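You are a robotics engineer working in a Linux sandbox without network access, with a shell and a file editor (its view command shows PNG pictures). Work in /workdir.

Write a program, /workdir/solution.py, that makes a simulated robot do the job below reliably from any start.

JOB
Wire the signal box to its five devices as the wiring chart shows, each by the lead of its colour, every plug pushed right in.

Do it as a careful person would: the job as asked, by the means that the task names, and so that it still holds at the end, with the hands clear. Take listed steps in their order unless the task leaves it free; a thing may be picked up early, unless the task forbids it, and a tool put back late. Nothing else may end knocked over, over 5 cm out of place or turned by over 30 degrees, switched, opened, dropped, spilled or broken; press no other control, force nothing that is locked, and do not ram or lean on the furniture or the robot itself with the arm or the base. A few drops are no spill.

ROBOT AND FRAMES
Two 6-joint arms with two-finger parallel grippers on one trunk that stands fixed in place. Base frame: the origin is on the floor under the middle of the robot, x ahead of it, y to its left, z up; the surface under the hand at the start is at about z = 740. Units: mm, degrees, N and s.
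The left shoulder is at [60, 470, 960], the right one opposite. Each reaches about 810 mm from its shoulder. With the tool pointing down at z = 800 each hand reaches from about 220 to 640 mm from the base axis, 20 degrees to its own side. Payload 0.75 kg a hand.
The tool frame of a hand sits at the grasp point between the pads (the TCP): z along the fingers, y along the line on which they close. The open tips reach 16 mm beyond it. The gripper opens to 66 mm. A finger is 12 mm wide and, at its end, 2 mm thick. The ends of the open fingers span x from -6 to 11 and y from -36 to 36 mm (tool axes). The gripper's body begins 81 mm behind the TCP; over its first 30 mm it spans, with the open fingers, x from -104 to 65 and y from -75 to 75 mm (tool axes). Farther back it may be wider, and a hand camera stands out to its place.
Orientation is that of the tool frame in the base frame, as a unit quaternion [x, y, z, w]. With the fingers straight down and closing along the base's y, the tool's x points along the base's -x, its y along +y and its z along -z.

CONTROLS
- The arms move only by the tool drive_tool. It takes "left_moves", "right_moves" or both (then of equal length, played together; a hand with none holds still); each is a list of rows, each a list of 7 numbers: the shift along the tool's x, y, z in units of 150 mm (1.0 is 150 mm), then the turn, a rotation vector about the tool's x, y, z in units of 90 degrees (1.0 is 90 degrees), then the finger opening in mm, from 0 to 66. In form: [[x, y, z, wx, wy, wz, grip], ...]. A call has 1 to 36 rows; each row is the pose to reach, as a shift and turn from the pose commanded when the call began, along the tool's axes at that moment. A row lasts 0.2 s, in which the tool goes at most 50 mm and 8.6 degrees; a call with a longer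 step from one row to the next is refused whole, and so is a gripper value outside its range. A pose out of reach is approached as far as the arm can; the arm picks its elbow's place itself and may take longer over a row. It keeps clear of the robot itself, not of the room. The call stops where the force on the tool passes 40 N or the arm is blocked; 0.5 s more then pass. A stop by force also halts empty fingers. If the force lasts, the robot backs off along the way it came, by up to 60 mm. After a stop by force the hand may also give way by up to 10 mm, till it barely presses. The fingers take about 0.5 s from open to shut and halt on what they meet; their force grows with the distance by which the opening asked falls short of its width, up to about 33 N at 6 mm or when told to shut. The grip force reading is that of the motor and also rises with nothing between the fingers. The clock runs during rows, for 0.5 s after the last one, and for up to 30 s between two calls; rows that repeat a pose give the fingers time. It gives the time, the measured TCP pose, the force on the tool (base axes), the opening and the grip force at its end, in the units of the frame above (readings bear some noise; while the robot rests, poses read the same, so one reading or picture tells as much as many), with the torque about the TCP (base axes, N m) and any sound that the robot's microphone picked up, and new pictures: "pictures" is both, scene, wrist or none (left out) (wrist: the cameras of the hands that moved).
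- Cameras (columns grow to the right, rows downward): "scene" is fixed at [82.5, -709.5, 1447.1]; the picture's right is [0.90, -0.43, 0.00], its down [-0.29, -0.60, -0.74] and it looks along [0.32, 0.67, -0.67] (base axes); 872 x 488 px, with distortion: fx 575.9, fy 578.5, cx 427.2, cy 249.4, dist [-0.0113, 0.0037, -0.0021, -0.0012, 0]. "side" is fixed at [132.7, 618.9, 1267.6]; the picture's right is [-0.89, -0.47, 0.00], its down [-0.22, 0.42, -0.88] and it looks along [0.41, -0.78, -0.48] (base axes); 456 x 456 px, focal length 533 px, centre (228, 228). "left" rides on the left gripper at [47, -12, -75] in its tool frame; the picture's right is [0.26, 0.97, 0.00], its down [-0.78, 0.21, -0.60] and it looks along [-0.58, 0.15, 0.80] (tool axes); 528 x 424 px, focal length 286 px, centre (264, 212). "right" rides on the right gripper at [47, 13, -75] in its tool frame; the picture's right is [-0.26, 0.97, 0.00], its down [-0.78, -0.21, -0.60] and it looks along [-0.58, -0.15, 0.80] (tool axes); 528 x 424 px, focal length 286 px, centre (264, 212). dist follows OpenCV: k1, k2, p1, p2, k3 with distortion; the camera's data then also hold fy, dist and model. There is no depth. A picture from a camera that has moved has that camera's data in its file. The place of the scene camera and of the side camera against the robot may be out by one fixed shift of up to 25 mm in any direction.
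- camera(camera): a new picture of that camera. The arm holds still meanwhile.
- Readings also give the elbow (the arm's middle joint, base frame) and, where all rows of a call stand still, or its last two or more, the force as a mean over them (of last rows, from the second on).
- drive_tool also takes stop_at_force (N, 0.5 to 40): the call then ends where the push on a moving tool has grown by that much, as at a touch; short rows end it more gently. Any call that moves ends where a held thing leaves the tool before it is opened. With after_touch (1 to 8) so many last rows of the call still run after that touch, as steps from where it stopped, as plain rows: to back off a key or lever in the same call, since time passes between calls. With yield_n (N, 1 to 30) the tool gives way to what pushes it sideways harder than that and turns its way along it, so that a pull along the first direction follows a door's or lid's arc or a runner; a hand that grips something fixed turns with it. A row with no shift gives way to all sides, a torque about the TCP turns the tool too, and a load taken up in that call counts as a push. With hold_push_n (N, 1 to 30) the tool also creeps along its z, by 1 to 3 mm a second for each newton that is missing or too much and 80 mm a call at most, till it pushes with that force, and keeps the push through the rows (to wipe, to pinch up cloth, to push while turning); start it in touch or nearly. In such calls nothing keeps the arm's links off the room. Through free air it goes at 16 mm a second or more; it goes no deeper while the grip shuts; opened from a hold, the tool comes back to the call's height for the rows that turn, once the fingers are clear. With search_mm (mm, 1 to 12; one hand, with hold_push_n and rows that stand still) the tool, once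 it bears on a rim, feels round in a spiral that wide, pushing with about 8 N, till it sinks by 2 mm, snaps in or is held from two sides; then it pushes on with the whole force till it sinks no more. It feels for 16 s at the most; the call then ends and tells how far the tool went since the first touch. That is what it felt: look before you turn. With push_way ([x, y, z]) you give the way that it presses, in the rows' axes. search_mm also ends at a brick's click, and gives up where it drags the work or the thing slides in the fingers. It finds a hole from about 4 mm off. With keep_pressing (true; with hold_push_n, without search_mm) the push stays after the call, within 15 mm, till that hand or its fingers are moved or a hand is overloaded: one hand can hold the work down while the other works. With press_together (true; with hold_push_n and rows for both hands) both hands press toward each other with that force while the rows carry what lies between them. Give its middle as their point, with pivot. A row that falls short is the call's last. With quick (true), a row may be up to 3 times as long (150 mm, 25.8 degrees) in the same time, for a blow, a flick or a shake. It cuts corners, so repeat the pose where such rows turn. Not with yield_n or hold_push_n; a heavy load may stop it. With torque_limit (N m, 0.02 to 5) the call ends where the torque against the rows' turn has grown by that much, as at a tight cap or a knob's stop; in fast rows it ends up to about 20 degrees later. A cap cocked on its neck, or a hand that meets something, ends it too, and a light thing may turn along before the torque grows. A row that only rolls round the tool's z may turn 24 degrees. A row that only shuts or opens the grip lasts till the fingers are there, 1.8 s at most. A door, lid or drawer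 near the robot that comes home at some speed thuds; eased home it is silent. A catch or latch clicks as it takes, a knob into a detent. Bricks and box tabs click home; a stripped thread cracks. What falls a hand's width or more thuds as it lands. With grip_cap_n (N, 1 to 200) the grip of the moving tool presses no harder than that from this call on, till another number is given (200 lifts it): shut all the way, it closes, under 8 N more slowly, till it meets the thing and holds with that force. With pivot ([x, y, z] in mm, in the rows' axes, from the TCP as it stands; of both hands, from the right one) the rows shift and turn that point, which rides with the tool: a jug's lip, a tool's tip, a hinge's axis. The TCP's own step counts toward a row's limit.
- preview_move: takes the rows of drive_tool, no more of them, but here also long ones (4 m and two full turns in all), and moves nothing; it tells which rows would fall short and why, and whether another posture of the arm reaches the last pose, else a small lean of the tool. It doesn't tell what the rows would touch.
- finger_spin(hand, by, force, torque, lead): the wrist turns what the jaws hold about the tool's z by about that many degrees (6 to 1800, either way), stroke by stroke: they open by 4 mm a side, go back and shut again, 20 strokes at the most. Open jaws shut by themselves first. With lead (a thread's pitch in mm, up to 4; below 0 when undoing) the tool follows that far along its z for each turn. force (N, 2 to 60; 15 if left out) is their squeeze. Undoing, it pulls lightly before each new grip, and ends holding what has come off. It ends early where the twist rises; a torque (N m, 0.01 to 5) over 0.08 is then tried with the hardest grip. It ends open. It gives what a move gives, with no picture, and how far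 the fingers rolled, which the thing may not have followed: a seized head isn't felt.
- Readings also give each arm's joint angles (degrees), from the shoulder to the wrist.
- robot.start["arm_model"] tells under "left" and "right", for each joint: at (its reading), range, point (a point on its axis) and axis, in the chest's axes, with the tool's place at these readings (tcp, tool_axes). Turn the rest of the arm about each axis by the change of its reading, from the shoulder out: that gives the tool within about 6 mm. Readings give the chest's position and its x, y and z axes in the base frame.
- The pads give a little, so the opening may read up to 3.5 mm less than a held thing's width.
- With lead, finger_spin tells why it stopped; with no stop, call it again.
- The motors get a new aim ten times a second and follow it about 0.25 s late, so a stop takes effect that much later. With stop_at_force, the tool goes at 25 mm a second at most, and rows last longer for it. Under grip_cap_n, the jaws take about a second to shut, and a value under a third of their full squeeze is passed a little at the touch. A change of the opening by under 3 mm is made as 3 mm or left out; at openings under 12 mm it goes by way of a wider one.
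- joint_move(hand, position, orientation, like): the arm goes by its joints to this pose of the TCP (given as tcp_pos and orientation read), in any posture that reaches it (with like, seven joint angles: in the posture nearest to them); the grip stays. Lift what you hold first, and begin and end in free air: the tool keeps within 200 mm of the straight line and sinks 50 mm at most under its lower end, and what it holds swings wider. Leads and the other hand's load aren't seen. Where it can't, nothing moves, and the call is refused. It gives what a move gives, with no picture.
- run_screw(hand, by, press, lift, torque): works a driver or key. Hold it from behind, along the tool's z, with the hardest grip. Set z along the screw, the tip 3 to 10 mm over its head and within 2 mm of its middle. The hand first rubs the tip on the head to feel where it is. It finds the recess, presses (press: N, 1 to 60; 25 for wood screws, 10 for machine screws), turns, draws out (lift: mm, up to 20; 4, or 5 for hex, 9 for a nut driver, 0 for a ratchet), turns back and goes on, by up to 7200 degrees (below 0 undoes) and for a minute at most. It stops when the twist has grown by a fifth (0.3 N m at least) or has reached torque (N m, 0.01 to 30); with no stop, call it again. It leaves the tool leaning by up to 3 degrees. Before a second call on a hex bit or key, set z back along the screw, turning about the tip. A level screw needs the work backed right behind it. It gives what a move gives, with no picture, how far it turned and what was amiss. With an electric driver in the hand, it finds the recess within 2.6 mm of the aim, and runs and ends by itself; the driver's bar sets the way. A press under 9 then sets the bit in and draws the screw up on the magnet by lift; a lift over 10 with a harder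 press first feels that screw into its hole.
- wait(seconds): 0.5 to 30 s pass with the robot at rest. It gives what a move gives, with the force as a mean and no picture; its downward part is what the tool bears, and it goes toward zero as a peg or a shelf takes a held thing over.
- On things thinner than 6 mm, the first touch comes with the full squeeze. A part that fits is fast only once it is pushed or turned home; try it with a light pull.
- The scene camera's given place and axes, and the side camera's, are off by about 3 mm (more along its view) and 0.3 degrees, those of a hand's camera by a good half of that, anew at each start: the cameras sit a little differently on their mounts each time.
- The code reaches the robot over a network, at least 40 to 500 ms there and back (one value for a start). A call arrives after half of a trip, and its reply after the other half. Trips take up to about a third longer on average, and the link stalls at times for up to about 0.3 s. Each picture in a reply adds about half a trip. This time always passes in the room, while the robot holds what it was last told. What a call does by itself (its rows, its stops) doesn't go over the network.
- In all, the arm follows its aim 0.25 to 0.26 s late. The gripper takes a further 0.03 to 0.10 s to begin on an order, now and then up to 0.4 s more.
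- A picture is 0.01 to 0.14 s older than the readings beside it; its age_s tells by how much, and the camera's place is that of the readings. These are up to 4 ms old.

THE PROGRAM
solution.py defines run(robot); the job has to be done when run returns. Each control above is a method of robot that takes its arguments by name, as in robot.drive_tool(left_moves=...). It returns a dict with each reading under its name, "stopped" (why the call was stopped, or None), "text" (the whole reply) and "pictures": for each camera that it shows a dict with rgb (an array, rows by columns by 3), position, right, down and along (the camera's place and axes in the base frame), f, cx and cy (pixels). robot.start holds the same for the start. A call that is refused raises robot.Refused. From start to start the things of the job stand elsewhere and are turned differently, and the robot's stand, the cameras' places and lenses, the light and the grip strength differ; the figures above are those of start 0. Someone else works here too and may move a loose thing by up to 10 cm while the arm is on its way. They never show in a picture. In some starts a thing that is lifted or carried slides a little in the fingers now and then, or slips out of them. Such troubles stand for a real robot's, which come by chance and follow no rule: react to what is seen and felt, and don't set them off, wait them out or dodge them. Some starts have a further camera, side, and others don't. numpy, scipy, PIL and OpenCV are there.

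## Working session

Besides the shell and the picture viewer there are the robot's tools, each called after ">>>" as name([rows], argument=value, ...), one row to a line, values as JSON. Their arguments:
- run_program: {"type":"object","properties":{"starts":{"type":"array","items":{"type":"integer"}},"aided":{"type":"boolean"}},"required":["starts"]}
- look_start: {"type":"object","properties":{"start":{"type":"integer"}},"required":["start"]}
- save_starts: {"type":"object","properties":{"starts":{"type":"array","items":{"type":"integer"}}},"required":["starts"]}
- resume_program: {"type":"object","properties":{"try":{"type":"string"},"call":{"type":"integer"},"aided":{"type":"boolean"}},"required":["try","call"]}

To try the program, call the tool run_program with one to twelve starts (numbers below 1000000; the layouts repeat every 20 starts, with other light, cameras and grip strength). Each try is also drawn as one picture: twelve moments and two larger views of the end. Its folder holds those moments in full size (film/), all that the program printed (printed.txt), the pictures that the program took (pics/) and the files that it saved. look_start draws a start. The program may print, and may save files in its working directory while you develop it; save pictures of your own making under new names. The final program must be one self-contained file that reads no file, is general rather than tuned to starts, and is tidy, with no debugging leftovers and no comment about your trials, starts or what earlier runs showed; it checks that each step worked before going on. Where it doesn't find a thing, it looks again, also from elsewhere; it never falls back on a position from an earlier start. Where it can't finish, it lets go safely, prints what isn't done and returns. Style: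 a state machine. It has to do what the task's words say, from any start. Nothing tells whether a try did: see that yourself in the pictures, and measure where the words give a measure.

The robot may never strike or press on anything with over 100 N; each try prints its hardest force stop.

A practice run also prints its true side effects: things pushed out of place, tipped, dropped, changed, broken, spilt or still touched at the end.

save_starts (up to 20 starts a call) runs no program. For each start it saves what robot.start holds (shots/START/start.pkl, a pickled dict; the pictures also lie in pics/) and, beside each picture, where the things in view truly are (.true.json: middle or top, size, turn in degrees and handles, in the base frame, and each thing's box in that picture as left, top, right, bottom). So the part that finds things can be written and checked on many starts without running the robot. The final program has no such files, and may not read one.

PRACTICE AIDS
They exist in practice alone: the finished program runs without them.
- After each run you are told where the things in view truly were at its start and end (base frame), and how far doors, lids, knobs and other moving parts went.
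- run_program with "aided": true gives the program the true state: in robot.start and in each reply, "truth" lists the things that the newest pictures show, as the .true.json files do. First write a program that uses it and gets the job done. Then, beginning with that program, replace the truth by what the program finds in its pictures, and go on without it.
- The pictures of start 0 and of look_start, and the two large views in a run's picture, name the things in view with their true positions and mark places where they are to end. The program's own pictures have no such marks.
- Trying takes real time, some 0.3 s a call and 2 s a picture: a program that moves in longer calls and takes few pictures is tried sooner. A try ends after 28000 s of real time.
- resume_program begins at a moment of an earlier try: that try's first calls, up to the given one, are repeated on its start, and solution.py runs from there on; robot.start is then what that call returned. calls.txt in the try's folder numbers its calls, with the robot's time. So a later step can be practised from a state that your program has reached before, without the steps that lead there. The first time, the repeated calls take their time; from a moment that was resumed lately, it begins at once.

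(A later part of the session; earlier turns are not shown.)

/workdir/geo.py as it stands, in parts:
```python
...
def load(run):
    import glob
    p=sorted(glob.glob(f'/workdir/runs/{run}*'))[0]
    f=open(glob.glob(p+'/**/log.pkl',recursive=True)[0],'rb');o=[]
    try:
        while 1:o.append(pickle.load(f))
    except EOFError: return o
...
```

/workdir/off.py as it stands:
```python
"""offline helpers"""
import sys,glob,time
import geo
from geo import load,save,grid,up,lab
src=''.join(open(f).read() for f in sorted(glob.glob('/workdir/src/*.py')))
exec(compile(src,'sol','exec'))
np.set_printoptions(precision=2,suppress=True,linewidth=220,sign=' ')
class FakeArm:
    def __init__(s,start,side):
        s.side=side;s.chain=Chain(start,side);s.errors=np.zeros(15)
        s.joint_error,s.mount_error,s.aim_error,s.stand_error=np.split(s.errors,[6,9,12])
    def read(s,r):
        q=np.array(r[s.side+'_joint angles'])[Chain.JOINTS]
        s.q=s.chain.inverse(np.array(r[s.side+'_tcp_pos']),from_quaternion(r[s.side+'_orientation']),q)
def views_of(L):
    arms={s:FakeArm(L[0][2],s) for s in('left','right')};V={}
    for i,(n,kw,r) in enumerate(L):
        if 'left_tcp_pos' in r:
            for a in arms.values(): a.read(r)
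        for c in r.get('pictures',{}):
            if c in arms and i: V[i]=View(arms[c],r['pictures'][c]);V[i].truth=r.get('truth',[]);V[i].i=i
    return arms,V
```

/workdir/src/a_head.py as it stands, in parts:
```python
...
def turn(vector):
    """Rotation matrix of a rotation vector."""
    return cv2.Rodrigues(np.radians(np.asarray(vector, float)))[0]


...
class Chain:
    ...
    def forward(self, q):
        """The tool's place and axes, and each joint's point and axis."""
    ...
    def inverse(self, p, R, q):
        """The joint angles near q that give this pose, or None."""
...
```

>>> run_program(starts=[0,1,14], aided=true)

```text
start 0: the program ran to its end; ended at 304 s after 170 calls; force stops 3, the hardest at 47 N; side effects: none; picture: runs/009_start0/film.png
truly, at the start (base frame, mm): green lead middle [378.0, 211.0, 743.0]; green plug middle [511.0, 234.0, 748.0], turned -94.0 degrees; green plug middle [506.0, 168.0, 748.0], turned -94.0 degrees; yellow lead middle [345.0, 32.0, 743.0]; yellow plug middle [479.0, 43.0, 748.0], turned -100.0 degrees; yellow plug middle [468.0, -22.0, 748.0], turned -100.0 degrees; blue lead middle [311.0, -230.0, 746.0]; blue plug middle [444.0, -255.0, 748.0], turned -113.0 degrees; blue plug middle [417.0, -314.0, 748.0], turned -113.0 degrees; orange lead middle [316.0, -207.0, 744.0]; orange plug middle [421.0, -122.0, 748.0], turned -65.0 degrees; orange plug middle [449.0, -186.0, 748.0], turned -64.0 degrees; red lead middle [367.0, -372.0, 743.0]; red plug middle [500.0, -392.0, 748.0], turned -113.0 degrees; red plug middle [475.0, -453.0, 748.0], turned -113.0 degrees
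truly, at the end (base frame, mm): green lead middle [402.0, 114.0, 748.0]; green plug middle [512.0, 234.0, 748.0], turned -61.0 degrees; green plug middle [533.0, 25.0, 750.0], turned -104.0 degrees; yellow lead middle [345.0, 32.0, 743.0]; yellow plug middle [479.0, 43.0, 748.0], turned -100.0 degrees; yellow plug middle [468.0, -22.0, 748.0], turned -100.0 degrees; blue lead middle [353.0, -277.0, 745.0]; blue plug middle [488.0, -274.0, 748.0], turned -92.0 degrees; blue plug middle [478.0, -294.0, 748.0], turned -87.0 degrees; orange lead middle [415.0, -255.0, 756.0]; orange plug middle [515.0, -355.0, 749.0], turned -128.0 degrees; orange plug middle [533.0, -201.0, 782.0], turned -87.0 degrees; red lead middle [407.0, -269.0, 755.0]; red plug middle [533.0, -159.0, 782.0], turned -91.0 degrees; red plug middle [474.0, -452.0, 748.0], turned -151.0 degrees
-0.7 -2. ] [ 0.  -0.9 -1.1] [ 0.2  0.4  0.1] F [-0.6 -1.6 -4. ]
    in 133 t 253.4 [ 1.3  0.5  1.6] [-9.9 -7.6  0.6] None False ['stops so far: 3, the hardest at 47 N']
    lean 134 t 254.4 [ 3.1  0.6  1.5] [-13.2  -8.7   2.4] None False ['stops so far: 3, the hardest at 47 N']
    lean 135 t 255.4 [ 4.6  0.5  1.7] [-13.9  -9.1   2.4] None False ['stops so far: 3, the hardest at 47 N']
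    lean 136 t 256.4 [ 5.4  0.6  1.4] [-16.6 -10.5   3.1] None False ['stops so far: 3, the hardest at 47 N']
    lean 137 t 257.4 [ 6.2  0.8  1.4] [-23.3 -13.2   6.6] None False ['stops so far: 3, the hardest at 47 N']
    lean 138 t 258.4 [ 6.5  0.8  1.3] [-26.4 -15.1   7.7] None False ['stops so far: 3, the hardest at 47 N']
    lean 139 t 259.4 [ 10.8   0.4   0.3] [-20.5 -11.3   5.5] None True ['stops so far: 3, the hardest at 47 N']
    relax 140 t 260.4 [ 10.8   0.4   0.3] [-1.9  0.5  2.5] None False ['stops so far: 3, the hardest at 47 N']
   end 143 (array([ 535.1, -159. ,  783. ]), -1.0, 88) [ 547.1 -160.7  782. ]
== orange LAMP [ 423.6 -122.1  748. ] 25 24 True
  close 144 [ 427.  -107.5  748. ] 30.7 (array([ 427.1, -107. ,  748. ]), 31.0, 90)
   settle 146 [-24.1 -24.2  58.5] [-0.3  1.6  0.8] [ 0.2  0.2 -0.2] F [ 0.2  1.8  2.9]
   down 4 [-0.4  0.1  2.9] [-4.2 -3.4  3.9]
   down 1 [-0.6 -0.1  1.8] [-0.9  1.1  7.3]
   down -1 [ 0.6  0.4  1.6] [-5.3 -6.4  4.2]
   down -3 [ 0.8  1.3  1.3] [-11.  -10.1  15.7]
   width 15.0 32.8 [-0.1  4.4  1.6]
   marks 3 [ 1.  1.  1.]
   held 155 [ 509.9 -366.   784.2] [ 509.2 -365.8  786.5] [ 0.2 -4.2 -0.4] [ 96.3   3.    8.8] (array([ 511.1, -365. ,  784. ]), -1.0, 91)
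   settle 160 [-12.1   0.6   3.8] [ 0.6 -0.3 -0.4] [ 0.  -0.2 -0.9] [-0.5  0.4 -0.4] [-1.   0.5 -0.1] [-0.4 -0.7 -0.5] F [-5.4 -1.7  1.5]
    in 161 t 292.1 [-1.8 -0.2 -4.8] [-18.9  -2.8   5.1] None False ['stops so far: 3, the hardest at 47 N']
    lean 162 t 293.1 [-1.9  0.  -6.3] [-23.   -2.7   6.9] None False ['stops so far: 3, the hardest at 47 N']
    lean 163 t 294.1 [-1.4  0.2 -8.1] [-26.6  -3.2   6.6] None False ['stops so far: 3, the hardest at 47 N']
    lean 164 t 295.1 [-1.1  0.3 -9.9] [-27.8  -3.1   6.6] None False ['stops so far: 3, the hardest at 47 N']
    lean 165 t 296.1 [ -0.6   0.4 -11.7] [-30.8  -4.2   8. ] None False ['stops so far: 3, the hardest at 47 N']
    relax 166 t 297.1 [ -0.9   0.2 -12.4] [-6.8  1.4  3. ] None False ['stops so far: 3, the hardest at 47 N']
   end 169 (array([ 517.1, -355. ,  749. ]), -38.0, 86) [ 547.1 -366.3  782. ]

start 1: the program ran to its end; ended at 291 s after 174 calls; force stops 2, the hardest at 40 N; side effects: none; picture: runs/009_start1/film.png
truly, at the start (base frame, mm): green lead middle [291.0, 161.0, 743.0]; green plug middle [425.0, 168.0, 748.0], turned -101.0 degrees; green plug middle [412.0, 103.0, 748.0], turned -101.0 degrees; yellow lead middle [343.0, 80.0, 743.0]; yellow plug middle [481.0, 72.0, 748.0], turned -115.0 degrees; yellow plug middle [453.0, 13.0, 748.0], turned -115.0 degrees; blue lead middle [354.0, -278.0, 743.0]; blue plug middle [487.0, -263.0, 748.0], turned -97.0 degrees; blue plug middle [479.0, -328.0, 748.0], turned -97.0 degrees; orange lead middle [335.0, -155.0, 743.0]; orange plug middle [433.0, -63.0, 748.0], turned -61.0 degrees; orange plug middle [465.0, -121.0, 748.0], turned -61.0 degrees; red lead middle [322.0, -398.0, 743.0]; red plug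 middle [454.0, -371.0, 748.0], turned -93.0 degrees; red plug middle [451.0, -437.0, 748.0], turned -93.0 degrees
truly, at the end (base frame, mm): green lead middle [368.0, 50.0, 750.0]; green plug middle [434.0, 175.0, 748.0], turned -55.0 degrees; green plug middle [528.0, 27.0, 750.0], turned -89.0 degrees; yellow lead middle [344.0, 78.0, 744.0]; yellow plug middle [474.0, 61.0, 748.0], turned -130.0 degrees; yellow plug middle [456.0, 12.0, 748.0], turned -117.0 degrees; blue lead middle [387.0, -288.0, 751.0]; blue plug middle [489.0, -262.0, 748.0], turned -103.0 degrees; blue plug middle [533.0, -290.0, 782.0], turned -90.0 degrees; orange lead middle [420.0, -280.0, 760.0]; orange plug middle [529.0, -364.0, 781.0], turned -92.0 degrees; orange plug middle [526.0, -200.0, 780.0], turned -91.0 degrees; red lead middle [423.0, -301.0, 762.0]; red plug middle [529.0, -160.0, 781.0], turned -89.0 degrees; red plug middle [533.0, -440.0, 781.0], turned -90.0 degrees
.5  0.7] [-17.5  -9.7   6.1] None False ['stops so far: 2, the hardest at 40 N']
    lean 137 t 240.8 [ 6.1  0.4  0.5] [-18.9 -11.1   5.7] None False ['stops so far: 2, the hardest at 40 N']
    lean 138 t 241.7 [ 6.8  0.6 -0.9] [-21.7 -11.6   7.5] None False ['stops so far: 2, the hardest at 40 N']
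    lean 139 t 242.7 [ 7.5  0.7 -1.6] [-23.9 -13.    8.3] None False ['stops so far: 2, the hardest at 40 N']
    lean 140 t 243.7 [ 8.   0.9 -2.7] [-28.9 -14.4   9.2] None False ['stops so far: 2, the hardest at 40 N']
    lean 141 t 244.7 [ 8.4  0.9 -3.6] [-30.8 -16.1  10.8] None False ['stops so far: 2, the hardest at 40 N']
    relax 142 t 245.6 [ 8.4  1.  -3.5] [-2.6 -0.5  7.3] None False ['stops so far: 2, the hardest at 40 N']
   end 145 (array([ 524.7, -160. ,  781. ]), 1.0, 92) [ 540.7 -160.   782. ]
== orange LAMP [429.2 -62.8 748. ] 29 24 True
  close 146 [429.1 -63.  748. ] 30.1 (array([428.6, -63. , 748. ]), 30.0, 90)
   settle 148 [-20.1 -12.7  56.7] [ 1.3 -0.2  1. ] [ 0.3  0.5 -0. ] F [-3.7 -6.5  2.4]
   down 4 [-0.9  0.8  4.7] [-5.3 -5.7  3.4]
   down 1 [-0.1 -0.5  1.6] [-1.5  0.3  8.8]
   down -1 [-0.1  0.   1.9] [ -9.  -10.8   8.8]
   down -3 [ 0.1  0.8  1.5] [-10.6 -10.   24.3]
   width 15.0 26.3 [ 1.4  1.4  1.4]
   marks 2 [ 0.9  0.6]
   held 157 [ 501.3 -365.2  783.4] [ 501.7 -364.9  785.5] [ 0.2 -3.4  0.7] [ 97.4   2.1   8.2] (array([ 501.7, -365. ,  784. ]), 1.0, 92)
   settle 162 [-13.    0.1   2.9] [-1.8 -0.8 -2.4] [ 1.6 -0.8  0.4] [-1.4  1.5 -0.2] [ 0.4 -1.3 -0.8] [-2.1  0.9 -0.3] F [ 7.7  2.3 -5.1]
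    in 163 t 277.5 [ 3.5  0.   1.1] [-13.1  -2.6   4. ] None False ['stops so far: 2, the hardest at 40 N']
    lean 164 t 278.5 [ 4.9 -0.1  0.9] [-14.6  -2.9   5.2] None False ['stops so far: 2, the hardest at 40 N']
    lean 165 t 279.5 [ 6.6  0.2  0.5] [-15.9  -0.8   8. ] None False ['stops so far: 2, the hardest at 40 N']
    lean 166 t 280.4 [ 7.1  0.6 -1.2] [-21.9  -2.3   7.3] None False ['stops so far: 2, the hardest at 40 N']
    lean 167 t 281.4 [ 7.5  0.6 -2.1] [-24.2  -2.3   9.1] None False ['stops so far: 2, the hardest at 40 N']
    lean 168 t 282.4 [ 8.2  0.6 -3.4] [-27.7  -2.9  10.4] None False ['stops so far: 2, the hardest at 40 N']
    lean 169 t 283.4 [ 8.6  0.6 -4. ] [-30.8  -3.1  10.8] None False ['stops so far: 2, the hardest at 40 N']
    relax 170 t 284.4 [ 8.6  0.7 -3.9] [-5.5 -0.3  7.6] None False ['stops so far: 2, the hardest at 40 N']
   end 173 (array([ 524.7, -364. ,  781. ]), -2.0, 91) [ 540.7 -365.2  782. ]

start 14: the program ran to its end; ended at 344 s after 187 calls; force stops 2, the hardest at 40 N; side effects: none; picture: runs/009_start14/film.png
truly, at the start (base frame, mm): green lead middle [347.0, 127.0, 743.0]; green plug middle [466.0, 189.0, 748.0], turned -77.0 degrees; green plug middle [481.0, 124.0, 748.0], turned -77.0 degrees; yellow lead middle [306.0, 26.0, 743.0]; yellow plug middle [432.0, 75.0, 748.0], turned -83.0 degrees; yellow plug middle [440.0, 9.0, 748.0], turned -83.0 degrees; blue lead middle [293.0, -250.0, 743.0]; blue plug middle [426.0, -232.0, 748.0], turned -97.0 degrees; blue plug middle [418.0, -298.0, 748.0], turned -97.0 degrees; orange lead middle [312.0, -136.0, 743.0]; orange plug middle [439.0, -91.0, 748.0], turned -85.0 degrees; orange plug middle [445.0, -157.0, 748.0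], turned -85.0 degrees; red lead middle [336.0, -365.0, 743.0]; red plug middle [470.0, -350.0, 748.0], turned -98.0 degrees; red plug middle [461.0, -416.0, 748.0], turned -98.0 degrees; wiring chart middle [764.0, -123.0, 908.0], turned -96.0 degrees
truly, at the end (base frame, mm): green lead middle [388.0, 61.0, 744.0]; green plug middle [468.0, 191.0, 748.0], turned -51.0 degrees; green plug middle [538.0, 21.0, 748.0], turned -90.0 degrees; yellow lead middle [306.0, 26.0, 743.0]; yellow plug middle [432.0, 75.0, 748.0], turned -83.0 degrees; yellow plug middle [440.0, 9.0, 748.0], turned -83.0 degrees; blue lead middle [372.0, -319.0, 743.0]; blue plug middle [443.0, -210.0, 748.0], turned -55.0 degrees; blue plug middle [513.0, -278.0, 753.0], turned -65.0 degrees; orange lead middle [407.0, -301.0, 746.0]; orange plug middle [524.0, -366.0, 748.0], turned -120.0 degrees; orange plug middle [499.0, -205.0, 748.0], turned -43.0 degrees; red lead middle [406.0, -266.0, 753.0]; red plug middle [529.0, -160.0, 781.0], turned -89.0 degrees; red plug middle [501.0, -425.0, 748.0], turned -135.0 degrees
 None False ['stops so far: 2, the hardest at 40 N']
    lean 149 t 287.4 [ 7.9  0.4 -2. ] [-21.7 -10.3   7.1] None False ['stops so far: 2, the hardest at 40 N']
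    lean 150 t 288.5 [ 8.3  0.7 -2.9] [-24.3 -13.5   7.4] None False ['stops so far: 2, the hardest at 40 N']
    lean 151 t 289.6 [ 8.9  0.6 -3.9] [-28.3 -14.3   9.4] None False ['stops so far: 2, the hardest at 40 N']
    lean 152 t 290.7 [ 9.2  0.5 -4.9] [-30.3 -15.4  10.8] None False ['stops so far: 2, the hardest at 40 N']
    relax 153 t 291.8 [ 9.1  0.5 -4.8] [-0.3  0.4  7.5] None False ['stops so far: 2, the hardest at 40 N']
   end 156 (array([ 523.8, -160. ,  782. ]), 1.0, 91) [ 539.8 -160.4  782. ]
== orange LAMP [434.  -90.9 748. ] 6 24 True
  close 157 [437.  -89.8 748. ] 26.7 (array([436.8, -89. , 748. ]), 27.0, 90)
   settle 160 [-26.8   3.6  57.6] [-1.3 -1.6 -1.2] [ 0.3  1.2  0.3] [ 0.3 -0.  -0.1] F [ 4.7  6.2 -4.9]
   down 4 [ 1.   3.2  7.1] [-3.8 -4.6  2.7]
   down 1 [ 0.   0.5  1.7] [ 0.3  3.8  6.4]
   down -1 [ 0.1  0.5  1.6] [-2.3  0.  10.8]
   down -3 [ 0.1  0.8  1.6] [-9.4 -8.9 13.9]
   width 14.8 29.1 [ 2.   1.2  1.8]
   marks 3 [ 0.3  0.5  0.2]
   held 169 [ 501.1 -364.3  780.2] [ 501.8 -363.3  781.8] [ 0.2 -4.4  0.1] [ 97.5   2.4   6.1] (array([ 501.8, -363. ,  781. ]), 0.0, 90)
   settle 174 [-12.2   2.1  -1. ] [ 0.1 -0.8 -0.5] [-0.8  1.4 -0.5] [ 0.6 -0.8 -0. ] [-1.5  0.6 -0.9] [ 1.  -0.1  1.6] F [-0.7 -0.9 -4.5]
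    in 175 t 327.6 [ 0.4 -1.3 -2.8] [-12.8  -1.8   3.6] None False ['stops so far: 2, the hardest at 40 N']
    lean 176 t 328.7 [ 0.5 -1.3 -4.4] [-18.1  -1.5   4.9] None False ['stops so far: 2, the hardest at 40 N']
    lean 177 t 329.8 [ 0.5 -1.1 -5.3] [-21.2  -2.1   6.1] None False ['stops so far: 2, the hardest at 40 N']
    lean 178 t 330.9 [ 1.2 -1.2 -7.9] [-23.   -2.9   4.9] None False ['stops so far: 2, the hardest at 40 N']
    lean 179 t 332.0 [ 1.4 -1.  -8.7] [-25.1  -3.4   4.8] None False ['stops so far: 2, the hardest at 40 N']
    lean 180 t 333.1 [  1.9  -1.1 -10.5] [-28.9  -3.4   5. ] None False ['stops so far: 2, the hardest at 40 N']
    lean 181 t 334.2 [  2.4  -1.1 -12.3] [-29.9  -3.4   4.8] None False ['stops so far: 2, the hardest at 40 N']
    lean 182 t 335.3 [  3.   -0.7 -14.9] [-31.4  -3.3   4.3] None False ['stops so far: 2, the hardest at 40 N']
    relax 183 t 336.4 [  3.   -0.2 -17.3] [-2.1  0.   0.2] None False ['stops so far: 2, the hardest at 40 N']
   end 186 (array([ 518.9, -366. ,  748. ]), -30.0, 89) [ 539.8 -365.4  782. ]
```

```bash
cd /workdir; sed "s/\['stops so far[^]]*\]//; s/, 'stops so far[^']*'//" runs/009_start0/printed.txt | cut -c1-330 | head -120
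```

```text
2 2 ['LAMP']
3 8 ['AIR', 'BOX']
4 11 ['BOX']
5 12 ['AIR', 'BOX']
7 2 ['DOOR']
8 4 ['CHUCK', 'DOOR']
9 2 ['CHUCK']
547.345513535189 {'LAMP': np.float64(-366.8784335411313), 'BOX': np.float64(-121.33389208421356), 'AIR': np.float64(-291.70410704411836), 'DOOR': np.float64(148.64525719332954), 'CHUCK': np.float64(58.75333181967333)} [-0.7 -0.1  0.3  3.  -0.4  4.1 -3.9 -0.3  1.8  0.1 -0.  -0.   3.1  1.2  0.1] [-1.5 -0.2 -0.2  4.1 -0.5 -6.9  1. 
None
== red STOP [ 476.5 -455.1  748. ] -23 20 True
  close 11 [ 475.6 -455.4  748. ] -23.1 (array([ 477., -453.,  748.]), -23.0, 90)
   settle 14 [-24.7   9.5  51.1] [ 8.   1.5  5.5] [-1.2 -0.4 -1. ] [-0.5 -0.6  0.3] F [ 4.3  1.7 -3.7]
   down 4 [ 0.8  0.5  4.9] [-10.2  -0.1   8.2]
   down 1 [ 1.5  0.5  4.7] [-5.9 -0.1 16.2]
   down -1 [ 1.8  0.4  4.4] [-13.7   1.4  33. ]
TROUBLE the arm was stopped: stopped in row 3 (right hand): the force on the tool passed its limit at 44 N (the readings are from after the stop); the commanded pose is now the measured one
== blue AIR [ 418.3 -315.3  748. ] -23 20 True
  close 22 [ 417.9 -314.8  748. ] -23.7 (array([ 419.4, -314. ,  748. ]), -23.0, 90)
   settle 26 [-9.3  9.9 61.9] [-2.6 -1.6 -0.4] [ 1.7  0.2  1.2] [-0.6 -0.7 -1.1] [ 0.   0.3 -0.4] F [-3.3 -2.9  1.1]
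   down 4 [ 1.2 -0.1  4.3] [-5.5 -2.2  2.8]
   down 1 [ 1.7  1.1  4.2] [-5.5 -5.2  8.3]
   down -1 [ 1.7  1.   4.1] [-3.1  0.6 22.4]
   down -3 [ 2.2  1.3  4. ] [-15.7  -7.2  33.4]
   width 25.7 0.0 [ 2.2  1.4  4.3]
   marks 1 [ 2.3]
   held 35 [ 507.1 -290.4  782.9] [ 505.1 -291.5  784. ] [ 0.1 -0.4 -0. ] [ 95.    2.4   4.9] (array([ 506.7, -290. ,  782. ]), 0.0, 89)
   settle 40 [-15.2   0.1   1.9] [ 0.3 -1.4 -1. ] [-1.2  0.2 -1.4] [ 0.7 -0.2  0.2] [ 0.5  0.5  0.6] [-1.8 -1.9 -1. ] F [ 4.2  2.5 -4.5]
    push 41 t 107.1 [ 1.1 -4.2  0.1] [-14.    5.4   1.3] None False ['the right tool went since the first touch: [2.2, -2.5, -4.2]']
    lean 42 t 108.1 [ 1.  -4.6  0. ] [-18.9   0.8   1.7] None False 
    lean 43 t 109.1 [ 0.9 -4.8 -0.3] [-22.5   0.7   1.9] None False 
    lean 44 t 110.1 [ 1.  -4.8 -0.5] [-28.5  -0.2   5.3] None False 
    lean 45 t 111.1 [ 2.2 -4.3 -2.8] [-29.4  -1.1   5.4] None False 
    lean 46 t 112.1 [ 3.  -4.4 -5.4] [-31.   -0.9   4. ] None False 
    relax 47 t 113.1 [ 3.7 -5.9 -7.3] [-7.1  6.4  2.3] None False 
   end 50 (array([ 502.2, -297. ,  748. ]), -2.0, 90) [ 546.7 -291.6  782. ]
== green CHUCK [ 507.6  166.5  748. ] -4 20 True
  close 52 [ 508.6  166.6  748. ] -4.0 (array([ 508.,  168.,  748.]), -4.0, 90)
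   settle 56 [-20.2   1.1  47.5] [-1.1  0.8  0.9] [-0.8  1.2 -0.7] [ 1.2 -0.3 -0.4] [-3.7  1.9 -3.2] F [ 6.7 -4.7 -4.6]
   down 4 [ 3.1 -2.5  6.3] [-4.3  4.3  2.9]
   down 1 [-0.4 -0.6  0.7] [ 1.6 -0.9  4.3]
   down -1 [-0.4 -0.6  0.7] [-0.7 -0.9  6. ]
   down -3 [ 0.1 -1.   0.5] [-11.3   5.3  11.1]
   width 15.0 32.6 [ 2.5  1.1  0.4]
   marks 1 [ 0.5]
   held 65 [ 506.6   59.1  784.6] [ 509.1   59.2  785.2] [-0.2 -1.6  0.4] [ 93.3   2.4   4.7] (array([ 508.3,   60. ,  785. ]), 1.0, 91)
   settle 70 [-12.   -0.1   2.8] [-0.5  0.8 -1.2] [-0.  -0.3 -1.9] [-1.1  1.2 -2.9] [-0.6 -0.6  0.6] [ 3.6 -2.6  4.4] F [-7.8  7.3  1. ]
    push 71 t 149.6 [  1.6 -20.4  -6.3] [ 0.1  0.7  0. ] stopped in row 8 (left hand): the force on the tool passed its limit at 40 N (the readings are from after the stop); the commanded pose is now the measured one False 
    lean 72 t 150.5 [  1.7 -21.   -4.4] [-10.8  10.1   0.5] None False 
    lean 73 t 151.5 [  1.8 -22.   -3. ] [-14.3  11.9   0.2] None False 
    lean 74 t 152.5 [  2.1 -23.3  -3.3] [-17.1  13.4   2.5] None False 
    lean 75 t 153.5 [  2.1 -25.   -3.7] [-20.4  16.5   1.9] None False 
    lean 76 t 154.5 [  2.1 -26.4  -4.3] [-21.9  14.9   3.4] None False 
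    lean 77 t 155.5 [  1.8 -27.9  -5. ] [-25.2  16.2   3. ] None False 
    lean 78 t 156.5 [  1.9 -29.7  -5.5] [-26.4  16.9   4.3] None False 
    lean 79 t 157.6 [  2.4 -31.3  -6.3] [-28.7  18.    4.1] None False 
    lean 80 t 158.5 [ 12.7 -33.3  -0. ] [-17.3   9.7   2.2] None False 
    lean 81 t 159.8 [ 13.  -33.5  -0.4] [-21.   11.9   3.2] None False 
    relax 82 t 160.8 [ 12.8 -34.2   4.4] [-6.3  4.5  1.2] None False 
   end 85 (array([ 534.9,   25. ,  750. ]), -14.0, 79) [ 547.3   59.2  782. ]
== orange 5 [ 451.5 -187.   748. ] 26 24 True
  close 87 [ 455.5 -178.2  748. ] 43.6 (array([ 455.6, -178. ,  748. ]), 44.0, 90)
   settle 91 [-31.9 -16.6  45.1] [ 1.7 -0.5  0.3] [-1.9 -0.7 -1.6] [ 2.1  1.   1.4] [-1.2 -0.2  0.3] F [ 3.4  2.9 -3.5]
   down 4 [ 0.8  1.   5.3] [-4.  -3.8  3.2]
   down 1 [ 0.2 -0.2  1.5] [-3.6 -1.7 15.2]
   down -1 [ 0.3 -0.1  1.6] [-8.8 -4.4  7.6]
   down -3 [ 0.7  0.3  1.6] [-21.8 -16.7  23.4]
   width 15.0 32.9 [ 5.8 -0.3  1.9]
   marks 13 [ 1.   1.   0.9  1.   1.4  1.1  1.3  1.4  1.5  1.4  1.4  1.3  1.5]
   held 100 [ 508.  -200.7  783.3] [ 509.7 -200.1  786.7] [ 0.1 -3.3  0.1] [ 95.4   2.6  10. ] (array([ 512.1, -199. ,  785. ]), 2.0, 94)
   settle 105 [-11.4   0.3   4.1] [-0.6 -0.3 -0.8] [-0.1 -0.  -0.9] [ 0.   1.1  0.5] [ 0.4 -0.4 -0.8] [-0.3 -0.5 -0.2] F [-0.8 -0.7 -4.7]
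    push 106 t 215.1 [-0.6 -1.3  1.4] [-28.    1.3  -5.8] None False ['the right tool went since the first touch: [1.9, -5.8, -2.8]']
    lean 107 t 216.1 [ 3.5 -1.1  2. ] [-22.7   0.9  -6.9] None False 
    lean 108 t 217.1 [ 4.2 -1.1  2. ] [-27.   -1.5  -5.9] None False 
    lean 109 t 218.1 [ 5.4 -0.5  1.8] [-28.9  -1.9  -4.1] None False 
    lean 110 t 219.1 [ 6.8 -0.2  1.9] [-27.8  -0.9  -4.1] None False 
    lean 111 t 220.1 [ 9.7 -0.1  1.8] [-32.1  -2.7  -2.2] None True 
    relax 112 t 221.1 [ 9.6 -0.1  1.7] [-29.6  -0.5  -2.5] None False 
   end 115 (array([ 535.1, -201. ,  782. ]), 3.0, 89) [ 547.1 -200.4  782. ]
== red 4 [ 502.2 -392.9  748. ] -23 20 True
  close 116 [ 502.2 -393.4  748. ] -23.2 (array([ 502., -392.,  748.]), -23.0, 90)
   settle 118 [-19.4  12.2  58.7] [ 1.  -1.8 -1.7] [-0.1 -0.2  0.5] F [-1.4 -0.4 -5.2]
   down 4 [-0.2  0.3  3.6] [-6.1  0.1  3. ]
   down 1 [ 1.2  0.6  2.3] [-3.1 -0.8  3.3]
   down -1 [ 1.3  0.6  2.1] [-1.7  1.9 17.2]
   down -3 [ 1.6  0.8  2.1] [-15.8  -3.1  20.2]
   width 15.0 33.2 [ 1.3 -1.8  1.9]
   marks 8 [ 0.3  0.7  0.4  0.4  0.5  0.5  0.5  0.6]
   held 127 [ 508.2 -158.8  783.4] [ 507.9 -158.8  784.6] [ 0.2 -2.3 -0.2] [ 95.5   2.4   5. ] (array([ 508.1, -158. ,  784. ]), -1.0, 90)
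   settle 132 [-13.    1.9   2.2] [ 0.3  0.5 -0.6] [-1.2 -1.4 -2.3] [ 0.2 -0.7 -2. ] [ 0.  -0.9 -1.1] [ 0.2  0.4  0.1] F [-0.6 -1.6 -4. ]
    in 133 t 253.4 [ 1.3  0.5  1.6] [-9.9 -7.6  0.6] None False 
    lean 134 t 254.4 [ 3.1  0.6  1.5] [-13.2  -8.7   2.4] None False 
    lean 135 t 255.4 [ 4.6  0.5  1.7] [-13.9  -9.1   2.4] None False 
    lean 136 t 256.4 [ 5.4  0.6  1.4] [-16.6 -10.5   3.1] None False 
    lean 137 t 257.4 [ 6.2  0.8  1.4] [-23.3 -13.2   6.6] None False 
    lean 138 t 258.4 [ 6.5  0.8  1.3] [-26.4 -15.1   7.7] None False 
    lean 139 t 259.4 [ 10.8   0.4   0.3] [-20.5 -11.3   5.5] None True 
    relax 140 t 260.4 [ 10.8   0.4   0.3] [-1.9  0.5  2.5] None False 
   end 143 (array([ 535.1, -159. ,  783. ]), -1.0, 88) [ 547.1 -160.7  782. ]
== orange LAMP [ 423.6 -122.1  748. ] 25 24 True
  close 144 [ 427.  -107.5  748. ] 30.7 (array([ 427.1, -107. ,  748. ]), 31.0, 90)
   settle 146 [-24.1 -24.2  58.5] [-0.3  1.6  0.8] [ 0.2  0.2 -0.2] F [ 0.2  1.8  2.9]
   down 4 [-0.4  0.1  2.9] [-4.2 -3.4  3.9]
   down 1 [-0.6 -0.1  1.8] [-0.9  1.1  7.3]
   down -1 [ 0.6  0.4  1.6] [-5.3 -6.4  4.2]
   down -3 [ 0.8  1.3  1.3] [-11.  -10.1  15.7]
   width 15.0 32.8 [-0.1  4.4  1.6]
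   marks 3 [ 1.  1.  1.]
   held 155 [ 509.9 -366.   784.2] [ 509.2 -365.8  786.5] [ 0.2 -4.2 -0.4] [ 96.3   3.    8.8] (array([ 511.1, -365. ,  784. ]), -1.0, 91)
   settle 160 [-12.1   0.6   3.8] [ 0.6 -0.3 -0.4] [ 0.  -0.2 -0.9] [-0.5  0.4 -0.4] [-1.   0.5 -0.1] [-0.4 -0.7 -0.5] F [-5.4 -1.7  1.5]
    in 161 t 292.1 [-1.8 -0.2 -4.8] [-18.9  -2.8   5.1] None False 
    lean 162 t 293.1 [-1.9  0.  -6.3] [-23.   -2.7   6.9] None False 
    lean 163 t 294.1 [-1.4  0.2 -8.1] [-26.6  -3.2   6.6] None False 
    lean 164 t 295.1 [-1.1  0.3 -9.9] [-27.8  -3.1   6.6] None False 
    lean 165 t 296.1 [ -0.6   0.4 -11.7] [-30.8  -4.2   8. ] None False 
    relax 166 t 297.1 [ -0.9   0.2 -12.4] [-6.8  1.4  3. ] None False 
   end 169 (array([ 517.1, -355. ,  749. ]), -38.0, 86) [ 547.1 -366.3  782. ]
```

```bash
cd /workdir; cat > j1.py <<'E'
from off import *
def track(run):
    L=load(run);arms={s:FakeArm(L[0][2],s) for s in('left','right')};cmd={};out={s:[] for s in arms}
    for s,a in arms.items(): a.read(L[0][2]);cmd[s]=a.chain.forward(a.q)[:2]
    for i,(n,kw,r) in enumerate(L):
        if i==0 or 'left_tcp_pos' not in r: continue
        for s,a in arms.items():
            q0=a.q;a.read(r);rows=kw.get(s+'_moves')
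            if not rows: continue
            w=np.array(rows[-1]);p,R=cmd[s];cmd[s]=p+R@w[:3]*150,R@turn(w[3:6]*90)
            flag=''
            if 'now the measured' in r['text']: cmd[s]=a.chain.forward(a.q)[:2];flag='reset'
            elif 'hold_push_n' in kw: flag='LOST'
            qc=a.chain.inverse(*cmd[s],a.q)
            p,R,pts,ax=a.chain.forward(a.q)
            F=np.array(r.get(s+'_mean force',r[s+'_ft_force']));T=np.array(r[s+'_wrist_torque'])
            tau=-(np.cross(ax,p-pts)@F/1000+ax@T)
            out[s].append(dict(i=i,q=a.q,dq=a.q-q0,lead=qc-a.q if qc is not None else np.full(6,np.nan),tau=tau,F=F,flag=flag,p=p,n=len(rows)))
    return out
if __name__=='__main__':
    o=track(sys.argv[1])[sys.argv[2]]
    for d in o[int(sys.argv[3]):int(sys.argv[4])]: print('%3d'%d['i'],'%2d'%d['n'],'dq',*['%6.2f'%x for x in d['dq'][[0,1,2,3,4]]],' lead',*['%5.2f'%x for x in d['lead']],' tau',*['%5.2f'%x for x in d['tau']],d['flag'])
E
python3 j1.py 009_start0 left 0 40;  python3 j1.py 009_start14 right 0 50
```

```text
  1 10 dq -24.52 -45.36  56.97  -5.03 -21.53  lead  0.39 -0.36  0.05 -0.50  0.04  0.25  tau -0.36  0.33  2.22 -0.11  1.09 -0.02 
  7  9 dq  11.40  32.93 -18.70  -2.52 -11.59  lead  0.53  0.52  0.07 -0.86 -0.15  0.90  tau  0.18 -0.27 -1.90 -0.08 -1.17 -0.03 
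  8  8 dq  10.41  17.70 -36.34   3.75  22.03  lead  0.11  0.89 -0.51 -0.03  0.13 -0.09  tau  0.19 -0.74 -2.30  0.04 -1.56 -0.02 
  9  6 dq  -2.26  -4.82  24.89 -14.25 -29.87  lead -0.33 -1.40  0.35 -0.71 -0.24  0.45  tau -0.53 -0.30  1.93 -0.06  1.39 -0.05 
 10 11 dq -19.31 -46.23  30.07  12.74  19.55  lead  0.38 -0.09 -0.20 -0.73  0.71  0.70  tau -0.27 -0.00  1.67 -0.06  1.26 -0.02 
 52 11 dq  12.07  47.77 -25.70 -15.76 -25.94  lead  0.16  0.25 -0.15 -0.78 -0.15  0.67  tau  0.42 -0.23 -1.73 -0.13 -1.16 -0.04 
 53  6 dq  -1.46   7.17  -2.33  -2.14  -5.93  lead -0.30  0.53 -0.51 -0.67 -0.07  0.72  tau  0.40 -0.25 -1.88 -0.12 -1.23 -0.02 
 54  3 dq   0.01   0.34  -0.38  -0.06   0.46  lead -0.35  0.50 -0.57 -0.42  0.31  0.61  tau  0.05 -0.37 -2.16 -0.25 -1.10 -0.04 
 55  3 dq  -0.28   0.05  -0.14   0.89  -0.72  lead -0.11  0.42 -0.48 -1.09  0.00  1.02  tau  0.46  0.36 -1.05  0.00 -0.87 -0.01 
 56  3 dq   0.42   0.01   0.52  -0.91   0.73  lead  0.08 -1.78  0.07 -0.82  0.39  0.81  tau  0.02 -0.80  1.88  0.15  1.41 -0.01 
 57  4 dq  -0.66   3.26  -3.04  -0.71  -1.70  lead -0.41  0.33 -0.43 -0.21 -0.21  0.20  tau  0.63  0.19 -1.63 -0.07 -1.22 -0.03 
 58  3 dq  -0.13   0.31   0.55   0.80  -0.39  lead -0.39  0.30  0.57 -0.61 -0.09  0.29  tau  0.15  2.54  1.81  0.21  0.38 -0.02 
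 59  3 dq   0.00   0.00   0.00   0.00   0.00  lead -0.38  0.53  0.55 -1.13 -0.18  0.52  tau -0.52  3.01  1.54  0.05  0.12 -0.04 
 60  3 dq   0.03   0.09  -0.12  -0.17  -0.01  lead -0.39  0.93 -0.36 -1.60 -0.47  0.62  tau -1.02  3.20 -1.72 -0.41 -1.86 -0.09 
 61  4 dq  -0.27   0.03   0.08  -0.54  -0.34  lead -0.12  0.90 -0.43 -1.06 -0.13  0.65  tau -0.01  3.15 -0.91 -0.09 -1.50 -0.04 
 62  5 dq   2.13 -10.89   5.83   1.23   6.38  lead  0.13 -1.80  0.16 -0.40  0.46 -0.10  tau -0.32 -0.38  1.97  0.14  1.45  0.01 
 63  6 dq   8.70  15.08 -30.32   0.93  16.63  lead  0.13  0.23 -0.77 -0.13  0.89  0.38  tau  0.91 -1.06 -2.88 -0.04 -1.93  0.08 
 64  4 dq  -1.42   5.45  -3.36   0.30  -2.21  lead -0.21  0.56 -0.86 -0.26  0.07  0.28  tau  0.37 -1.14 -2.66 -0.16 -1.91  0.05 
 65  1 dq   0.02   0.00   0.02  -0.13  -0.08  lead -0.23  0.55 -0.88 -0.14  0.15  0.18  tau  0.37 -0.73 -2.50 -0.14 -1.95  0.03 
 66  3 dq  -1.31   3.20  -6.01   2.46   3.80  lead -0.22  0.24 -0.42 -0.28  0.09  0.05  tau  0.33 -1.41 -3.11 -0.22 -2.17  0.01 
 67  3 dq   0.01  -0.01   0.21  -0.03  -0.62  lead -0.24 -2.28  0.86 -0.29 -0.67 -0.18  tau -0.39  0.48  2.66  0.09  2.14 -0.07 
 68  3 dq  -0.06  -0.33   0.84   0.04  -0.47  lead -0.19 -2.26  0.26 -0.34 -0.26 -0.25  tau -1.18  0.76  2.99 -0.08  2.34 -0.07 
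 69  3 dq   0.14  -0.04  -0.58  -0.10   0.47  lead  0.03 -2.19 -0.76 -0.29  0.38 -0.24  tau  0.12 -2.40 -1.44 -0.25 -0.20 -0.03 
 70  3 dq  -0.22   0.15  -0.97   0.18  -0.04  lead -0.22 -0.14  0.18 -0.41 -0.32  0.30  tau -0.04 -0.97 -2.55 -0.29 -1.82  0.03 
 71 10 dq   0.19   6.67 -12.15   3.64   7.06  lead  0.00  0.00  0.00  0.00  0.00  0.00  tau -3.60 -1.95 -5.37 -1.50 -4.66 -0.01 reset
 72  2 dq   0.04   0.04  -0.45   0.03   0.42  lead -0.22  0.57 -0.77  0.08  0.12 -0.40  tau -0.15 -2.06 -3.52 -0.34 -2.71  0.01 
 73  2 dq   0.03   0.29  -0.89   0.16   0.66  lead -0.42  0.93 -1.17  0.03  0.04 -0.58  tau -0.82 -2.80 -4.47 -0.58 -3.38 -0.02 
 74  2 dq  -0.02   0.51  -1.03   0.33   0.56  lead -0.58  1.09 -1.48 -0.19  0.08 -0.70  tau -1.36 -1.88 -4.43 -0.73 -3.88 -0.05 
 75  2 dq  -0.02   0.90  -1.85   0.49   1.23  lead -0.74  0.90 -1.05 -0.56 -0.50 -0.66  tau -1.36 -3.05 -5.69 -0.87 -4.84 -0.10 
 76  2 dq   0.03   0.43  -0.80   0.20   0.35  lead -0.95  1.22 -1.77 -0.65 -0.16 -0.94  tau -2.77 -2.11 -5.12 -1.17 -4.73 -0.09 
 77  2 dq   0.06   0.93  -1.83   0.26   1.20  lead -1.19  1.10 -1.55 -0.80 -0.62 -1.08  tau -3.60 -2.86 -5.86 -1.49 -5.33 -0.16 
 78  2 dq   0.04   0.87  -1.70   0.27   0.97  lead -1.40  1.10 -1.60 -0.95 -0.78 -1.14  tau -3.85 -2.32 -5.68 -1.50 -5.60 -0.15 
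 79  2 dq   0.01   1.07  -2.05   0.25   1.11  lead -1.59  0.99 -1.46 -1.08 -1.01 -1.28  tau -4.31 -2.84 -6.12 -1.74 -6.07 -0.24 
 80  2 dq  -0.57   1.01  -2.85  -0.08   0.11  lead -1.19  1.05 -0.76 -0.88 -0.11 -0.03  tau -3.21 -1.56 -3.31 -1.20 -3.36 -0.02 
 81  2 dq   0.04   1.27  -2.56  -0.01   1.69  lead -1.40  1.00 -0.68 -0.73 -0.63 -0.45  tau -3.76 -1.58 -3.72 -1.30 -4.13 -0.07 
 82  2 dq   0.32   0.01  -0.77  -0.75   0.74  lead -0.01  0.07  0.77 -0.32 -0.71  0.36  tau -0.74 -0.46 -1.21 -0.36 -1.42  0.01 
 83  3 dq  -0.01  -0.27   1.89  -0.34  -1.51  lead -0.00  0.34 -1.12  0.02  0.80  0.14  tau -0.10 -0.16 -0.15 -0.06 -0.04  0.00 
 84  5 dq   0.81 -10.35   8.37   0.53   2.71  lead  0.24 -1.42 -0.18  0.42  0.71 -0.16  tau -0.48  1.31  3.11  0.15  3.10 -0.02 
 85  4 dq   1.69  -6.48  10.42  -0.04  -4.57  lead  0.18 -1.07 -0.97  0.29  0.78 -0.00  tau -0.59  0.60  2.86  0.06  2.64  0.03 
 86 13 dq -18.63 -68.61  72.94   5.84  -3.27  lead  0.18  0.42 -0.89 -0.11  1.45 -0.13  tau -0.33  0.43  2.08  0.02  1.27  0.02 
  2  9 dq  -8.88   3.56  35.68  -1.84 -48.89  lead  0.30  0.33  0.90 -0.36 -0.53  0.35  tau  0.01  0.78  0.83 -0.02  0.06 -0.02 
  3  8 dq  22.97   7.74 -17.75  -0.65  14.91  lead  0.21  0.61 -0.25  0.40 -0.23  0.16  tau  0.13 -0.38 -2.01  0.05 -1.03  0.03 
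  4  8 dq  17.07  14.48 -11.78  -9.43  -9.72  lead  0.23  0.53 -0.58  0.21 -0.35  0.20  tau  0.22 -0.28 -2.15 -0.12 -1.39 -0.00 
  5  7 dq   4.65 -11.89  -3.64  -3.30  13.36  lead  0.20 -1.89 -0.14  0.32 -0.32  0.09  tau  0.24 -1.48 -1.04 -0.09  0.01 -0.02 
  6 11 dq -41.32 -32.61  34.10  14.04   1.64  lead -0.96 -0.79  0.80  0.13 -0.18 -0.98  tau -0.03  0.04  1.60  0.06  1.16  0.03 
 11  9 dq   0.79  31.01   6.80 -15.29 -44.46  lead  0.16  0.50 -0.05 -1.20 -0.43  1.49  tau  0.12 -0.15 -1.61 -0.07 -0.91 -0.01 
 12  6 dq  -0.61  10.99  -4.27 -11.86  -8.25  lead -0.52  0.58 -0.25 -0.36 -0.64  0.03  tau  0.37  0.45 -1.43 -0.10 -0.87 -0.06 
 13  3 dq  -0.65   0.02   1.17   2.39  -0.83  lead -0.15  0.71  0.47 -1.60 -0.23  1.60  tau -0.03  0.76  0.74  0.07  0.17  0.03 
 14  3 dq   0.58   0.12  -0.38  -2.62   0.76  lead  0.02  0.72 -0.44 -0.09  0.14 -0.12  tau  0.31 -0.19 -1.70 -0.05 -0.70  0.01 
 15  5 dq  -0.62   4.25  -1.88  -3.19  -2.46  lead -0.41  0.64 -0.24 -0.10 -0.62 -0.18  tau -0.05  0.11 -1.65 -0.09 -0.79 -0.02 
 16  3 dq  -0.27   0.20   0.49   0.63  -0.73  lead -0.22  0.90  0.46 -2.08 -0.39  1.86  tau -0.56  1.42  1.46 -0.04  0.46 -0.06 
 17  3 dq   0.32   0.63  -0.65  -3.61  -0.04  lead  0.01  0.89 -0.21 -1.34 -0.38  1.03  tau  0.21  1.61 -2.00 -0.09 -0.98  0.00 
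 18  3 dq  -0.18  -0.01   0.28  -0.82  -0.74  lead -0.30  1.25  0.81 -0.78  0.08  1.07  tau -0.94  5.61  4.44  0.20  1.17  0.03 
 19  4 dq  -0.27  -0.09   0.21  -0.33  -0.13  lead -0.04  1.34  0.60 -0.45  0.21  0.64  tau  0.10  5.38  4.05  0.33  0.89  0.11 
 20  5 dq   2.17 -15.12   4.61  16.10  11.97  lead -0.03 -1.09  0.26  0.63  0.05 -0.93  tau  0.24 -1.19  1.00  0.13  0.78  0.03 
 21  4 dq  -8.79   5.84 -10.75  18.06   1.05  lead -0.13  0.67 -0.18 -0.34 -0.52  0.30  tau -0.01 -0.43 -1.81  0.03 -0.82  0.04 
 22  4 dq  -0.08   7.87  -2.22  -1.83  -6.76  lead -0.14  0.53 -0.38 -0.76 -0.34  0.53  tau  0.46 -0.11 -2.08  0.01 -1.13 -0.03 
 23  1 dq  -0.00   0.03  -0.10   0.02   0.06  lead -0.13  0.50 -0.29 -0.77 -0.40  0.55  tau  0.06  0.00 -1.85 -0.02 -0.99 -0.02 
 24  3 dq  -0.39   2.04  -5.64   2.08   6.92  lead -0.23  0.68 -0.32 -0.76 -0.19  0.34  tau -0.18 -0.05 -1.99 -0.03 -0.93  0.02 
 25  3 dq  -0.03   0.25   0.12  -0.80  -0.69  lead -0.31  0.59  0.61 -0.19 -0.73  0.04  tau -0.36  1.01  0.70 -0.04  0.10  0.01 
 26  3 dq  -0.15  -0.08  -0.25   1.25   0.42  lead -0.22 -1.65 -0.17 -0.81 -0.30  0.78  tau -0.05 -2.18 -1.13  0.09 -0.31  0.09 
 27  3 dq   0.13  -0.00   0.19  -0.83  -0.41  lead  0.08 -1.65  0.82 -0.68 -0.85  0.53  tau  0.22 -0.63  1.53  0.03  0.81 -0.03 
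 28 10 dq  -0.17   3.14  -5.24   0.49   5.12  lead  0.26 -4.80  6.07 -1.17 -5.97  1.41  tau  0.03 -4.19 -9.92 -0.02 -4.72  0.01 LOST
 29  2 dq  -0.04   0.09  -0.07   0.26  -0.04  lead  0.30 -4.89  6.13 -1.43 -5.93  1.67  tau -0.30 -6.53 -13.28 -0.03 -6.02  0.06 
 30  3 dq   0.03  -0.00  -1.12  -0.41  -2.22  lead  0.27 -4.89  7.26 -1.02 -3.70  1.29  tau -0.05 -2.18 -3.41 -0.07 -1.55 -0.04 
 31  4 dq   0.82 -11.93   3.43  -0.20   8.04  lead -0.06 -6.17  7.50 -0.15 -2.46  0.12  tau  0.24 -0.39  2.18  0.03  1.47 -0.03 
 32  4 dq  -0.70  -3.15   5.17   0.80   1.56  lead -0.14 -6.04  7.18 -0.25 -2.02  0.01  tau -0.28 -0.31  1.94 -0.06  1.27  0.01 
 33  9 dq  32.35  -5.04  14.64 -27.50  -6.32  lead  3.82 -4.56  5.52 -2.35 -0.40  5.84  tau -0.22 -0.23  1.67  0.07  1.06 -0.04 
 34  7 dq  -2.52  12.12  -2.62  -9.00  -7.85  lead  3.19 -1.76  5.22 -5.31 -1.90  8.98  tau -0.20  0.43 -1.39 -0.21 -0.73 -0.04 
 35  3 dq   0.18  -0.31   0.53   0.12  -1.02  lead  3.69 -3.97  5.86 -5.49 -1.17  9.31  tau  0.11 -0.35  1.87  0.19  0.75  0.01 
 36  3 dq   0.04   0.40  -0.83   0.81   1.27  lead  3.61 -1.94  5.45 -6.01 -1.43  9.75  tau  0.29 -0.04 -1.86 -0.13 -0.79  0.00 
 37  4 dq  -1.12   3.64  -0.95  -5.07  -3.14  lead  3.29 -1.69  5.57 -8.93 -1.94 12.56  tau  0.22  0.34 -1.42 -0.11 -0.78 -0.01 
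 38  3 dq   0.20   0.53  -0.04  -2.48  -0.44  lead  3.69 -1.61  5.57 -7.74 -1.64 11.55  tau  0.53  0.31 -1.26 -0.07 -0.82 -0.02 
 39  3 dq   0.01   0.05  -0.12   0.52   0.04  lead  3.66 -1.26  5.72 -7.53 -1.76 11.71  tau  0.94  2.16  0.11  0.29 -0.82  0.11 
 40  3 dq  -0.07  -0.02   0.17  -0.56  -0.33  lead  3.78 -0.44  6.43 -7.68 -1.78 12.75  tau  1.26  7.40  4.46  0.93 -0.36  0.26 
 41  4 dq  -0.10   0.01   0.02  -0.36   0.45  lead  0.00  0.00  0.00  0.00  0.00  0.00  tau  1.43  7.31  3.54  0.52 -0.25 -0.01 reset
 42  5 dq   3.05 -15.15   3.30  15.45  10.33  lead  0.21 -1.07  0.03 -0.47  0.60  0.48  tau -0.27 -0.97  1.24  0.14  1.01  0.05 
 43  5 dq  -8.72  11.54 -18.53  11.56   2.78  lead  0.00  0.47 -0.39 -0.70  0.01  0.45  tau -0.32 -0.37 -2.32 -0.16 -1.22  0.06 
 44  4 dq  -0.87   6.82  -2.49  -2.21  -5.14  lead -0.12  0.42 -0.19 -1.05 -0.58  1.09  tau -0.16 -0.01 -2.08 -0.19 -1.19 -0.03 
 45  1 dq  -0.01   0.03  -0.08   0.04   0.05  lead -0.12  0.39 -0.11 -1.09 -0.63  1.14  tau  0.22  0.06 -1.76 -0.09 -1.06 -0.01 
 46  3 dq  -1.20   1.84  -3.50   3.46   2.77  lead -0.26  0.63 -0.87 -0.17  0.53 -0.02  tau  0.21 -0.26 -2.32 -0.14 -1.12 -0.04 
 47  3 dq  -0.13   0.21  -0.83   0.37   0.57  lead -0.25  0.65 -0.75  0.13  0.41 -0.39  tau  0.15 -0.21 -1.95 -0.05 -0.98  0.02 
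 48  3 dq  -0.16   0.12   0.34   0.73  -0.51  lead -0.09  0.55  0.05 -0.31  0.11  0.03  tau -0.20  0.99  0.99 -0.04  0.26 -0.04 
 49  3 dq   0.14  -0.04  -0.67   0.17   1.16  lead  0.15 -1.68 -0.52 -0.91  0.05  0.82  tau  0.40 -1.94 -1.38 -0.05 -0.30 -0.01 
 50  3 dq   0.11  -0.08   0.46  -0.59  -0.92  lead  0.07 -1.65  0.47 -0.97 -0.49  0.87  tau -0.16 -0.30  1.93  0.05  1.04 -0.02 
 51 10 dq  -1.11   0.59  -1.85   4.00   0.59  lead  1.17 -2.24  2.32 -4.97 -1.08  6.33  tau -3.10 -1.91 -5.36 -0.87 -2.58  0.05 LOST
 52  2 dq  -0.04  -0.00   0.12   0.09  -0.29  lead  1.06 -1.94  1.61 -4.82 -0.54  6.14  tau -4.27 -1.10 -6.26 -1.12 -3.09  0.04 
 53  2 dq   0.03   0.28  -0.19  -0.21  -0.04  lead  0.88 -1.92  1.20 -4.37 -0.26  5.67  tau -4.78 -1.93 -8.06 -1.23 -3.74  0.07 
 54  2 dq  -0.11   0.57  -0.53   0.18   0.18  lead  0.85 -2.18  1.13 -4.32 -0.18  5.79  tau -4.57 -2.42 -8.27 -1.17 -3.77  0.09 
 55  2 dq  -0.07   0.41  -0.57   0.28   0.51  lead  0.77 -2.29  1.10 -4.38 -0.44  5.76  tau -4.85 -3.88 -9.32 -1.29 -4.04  0.10 
```

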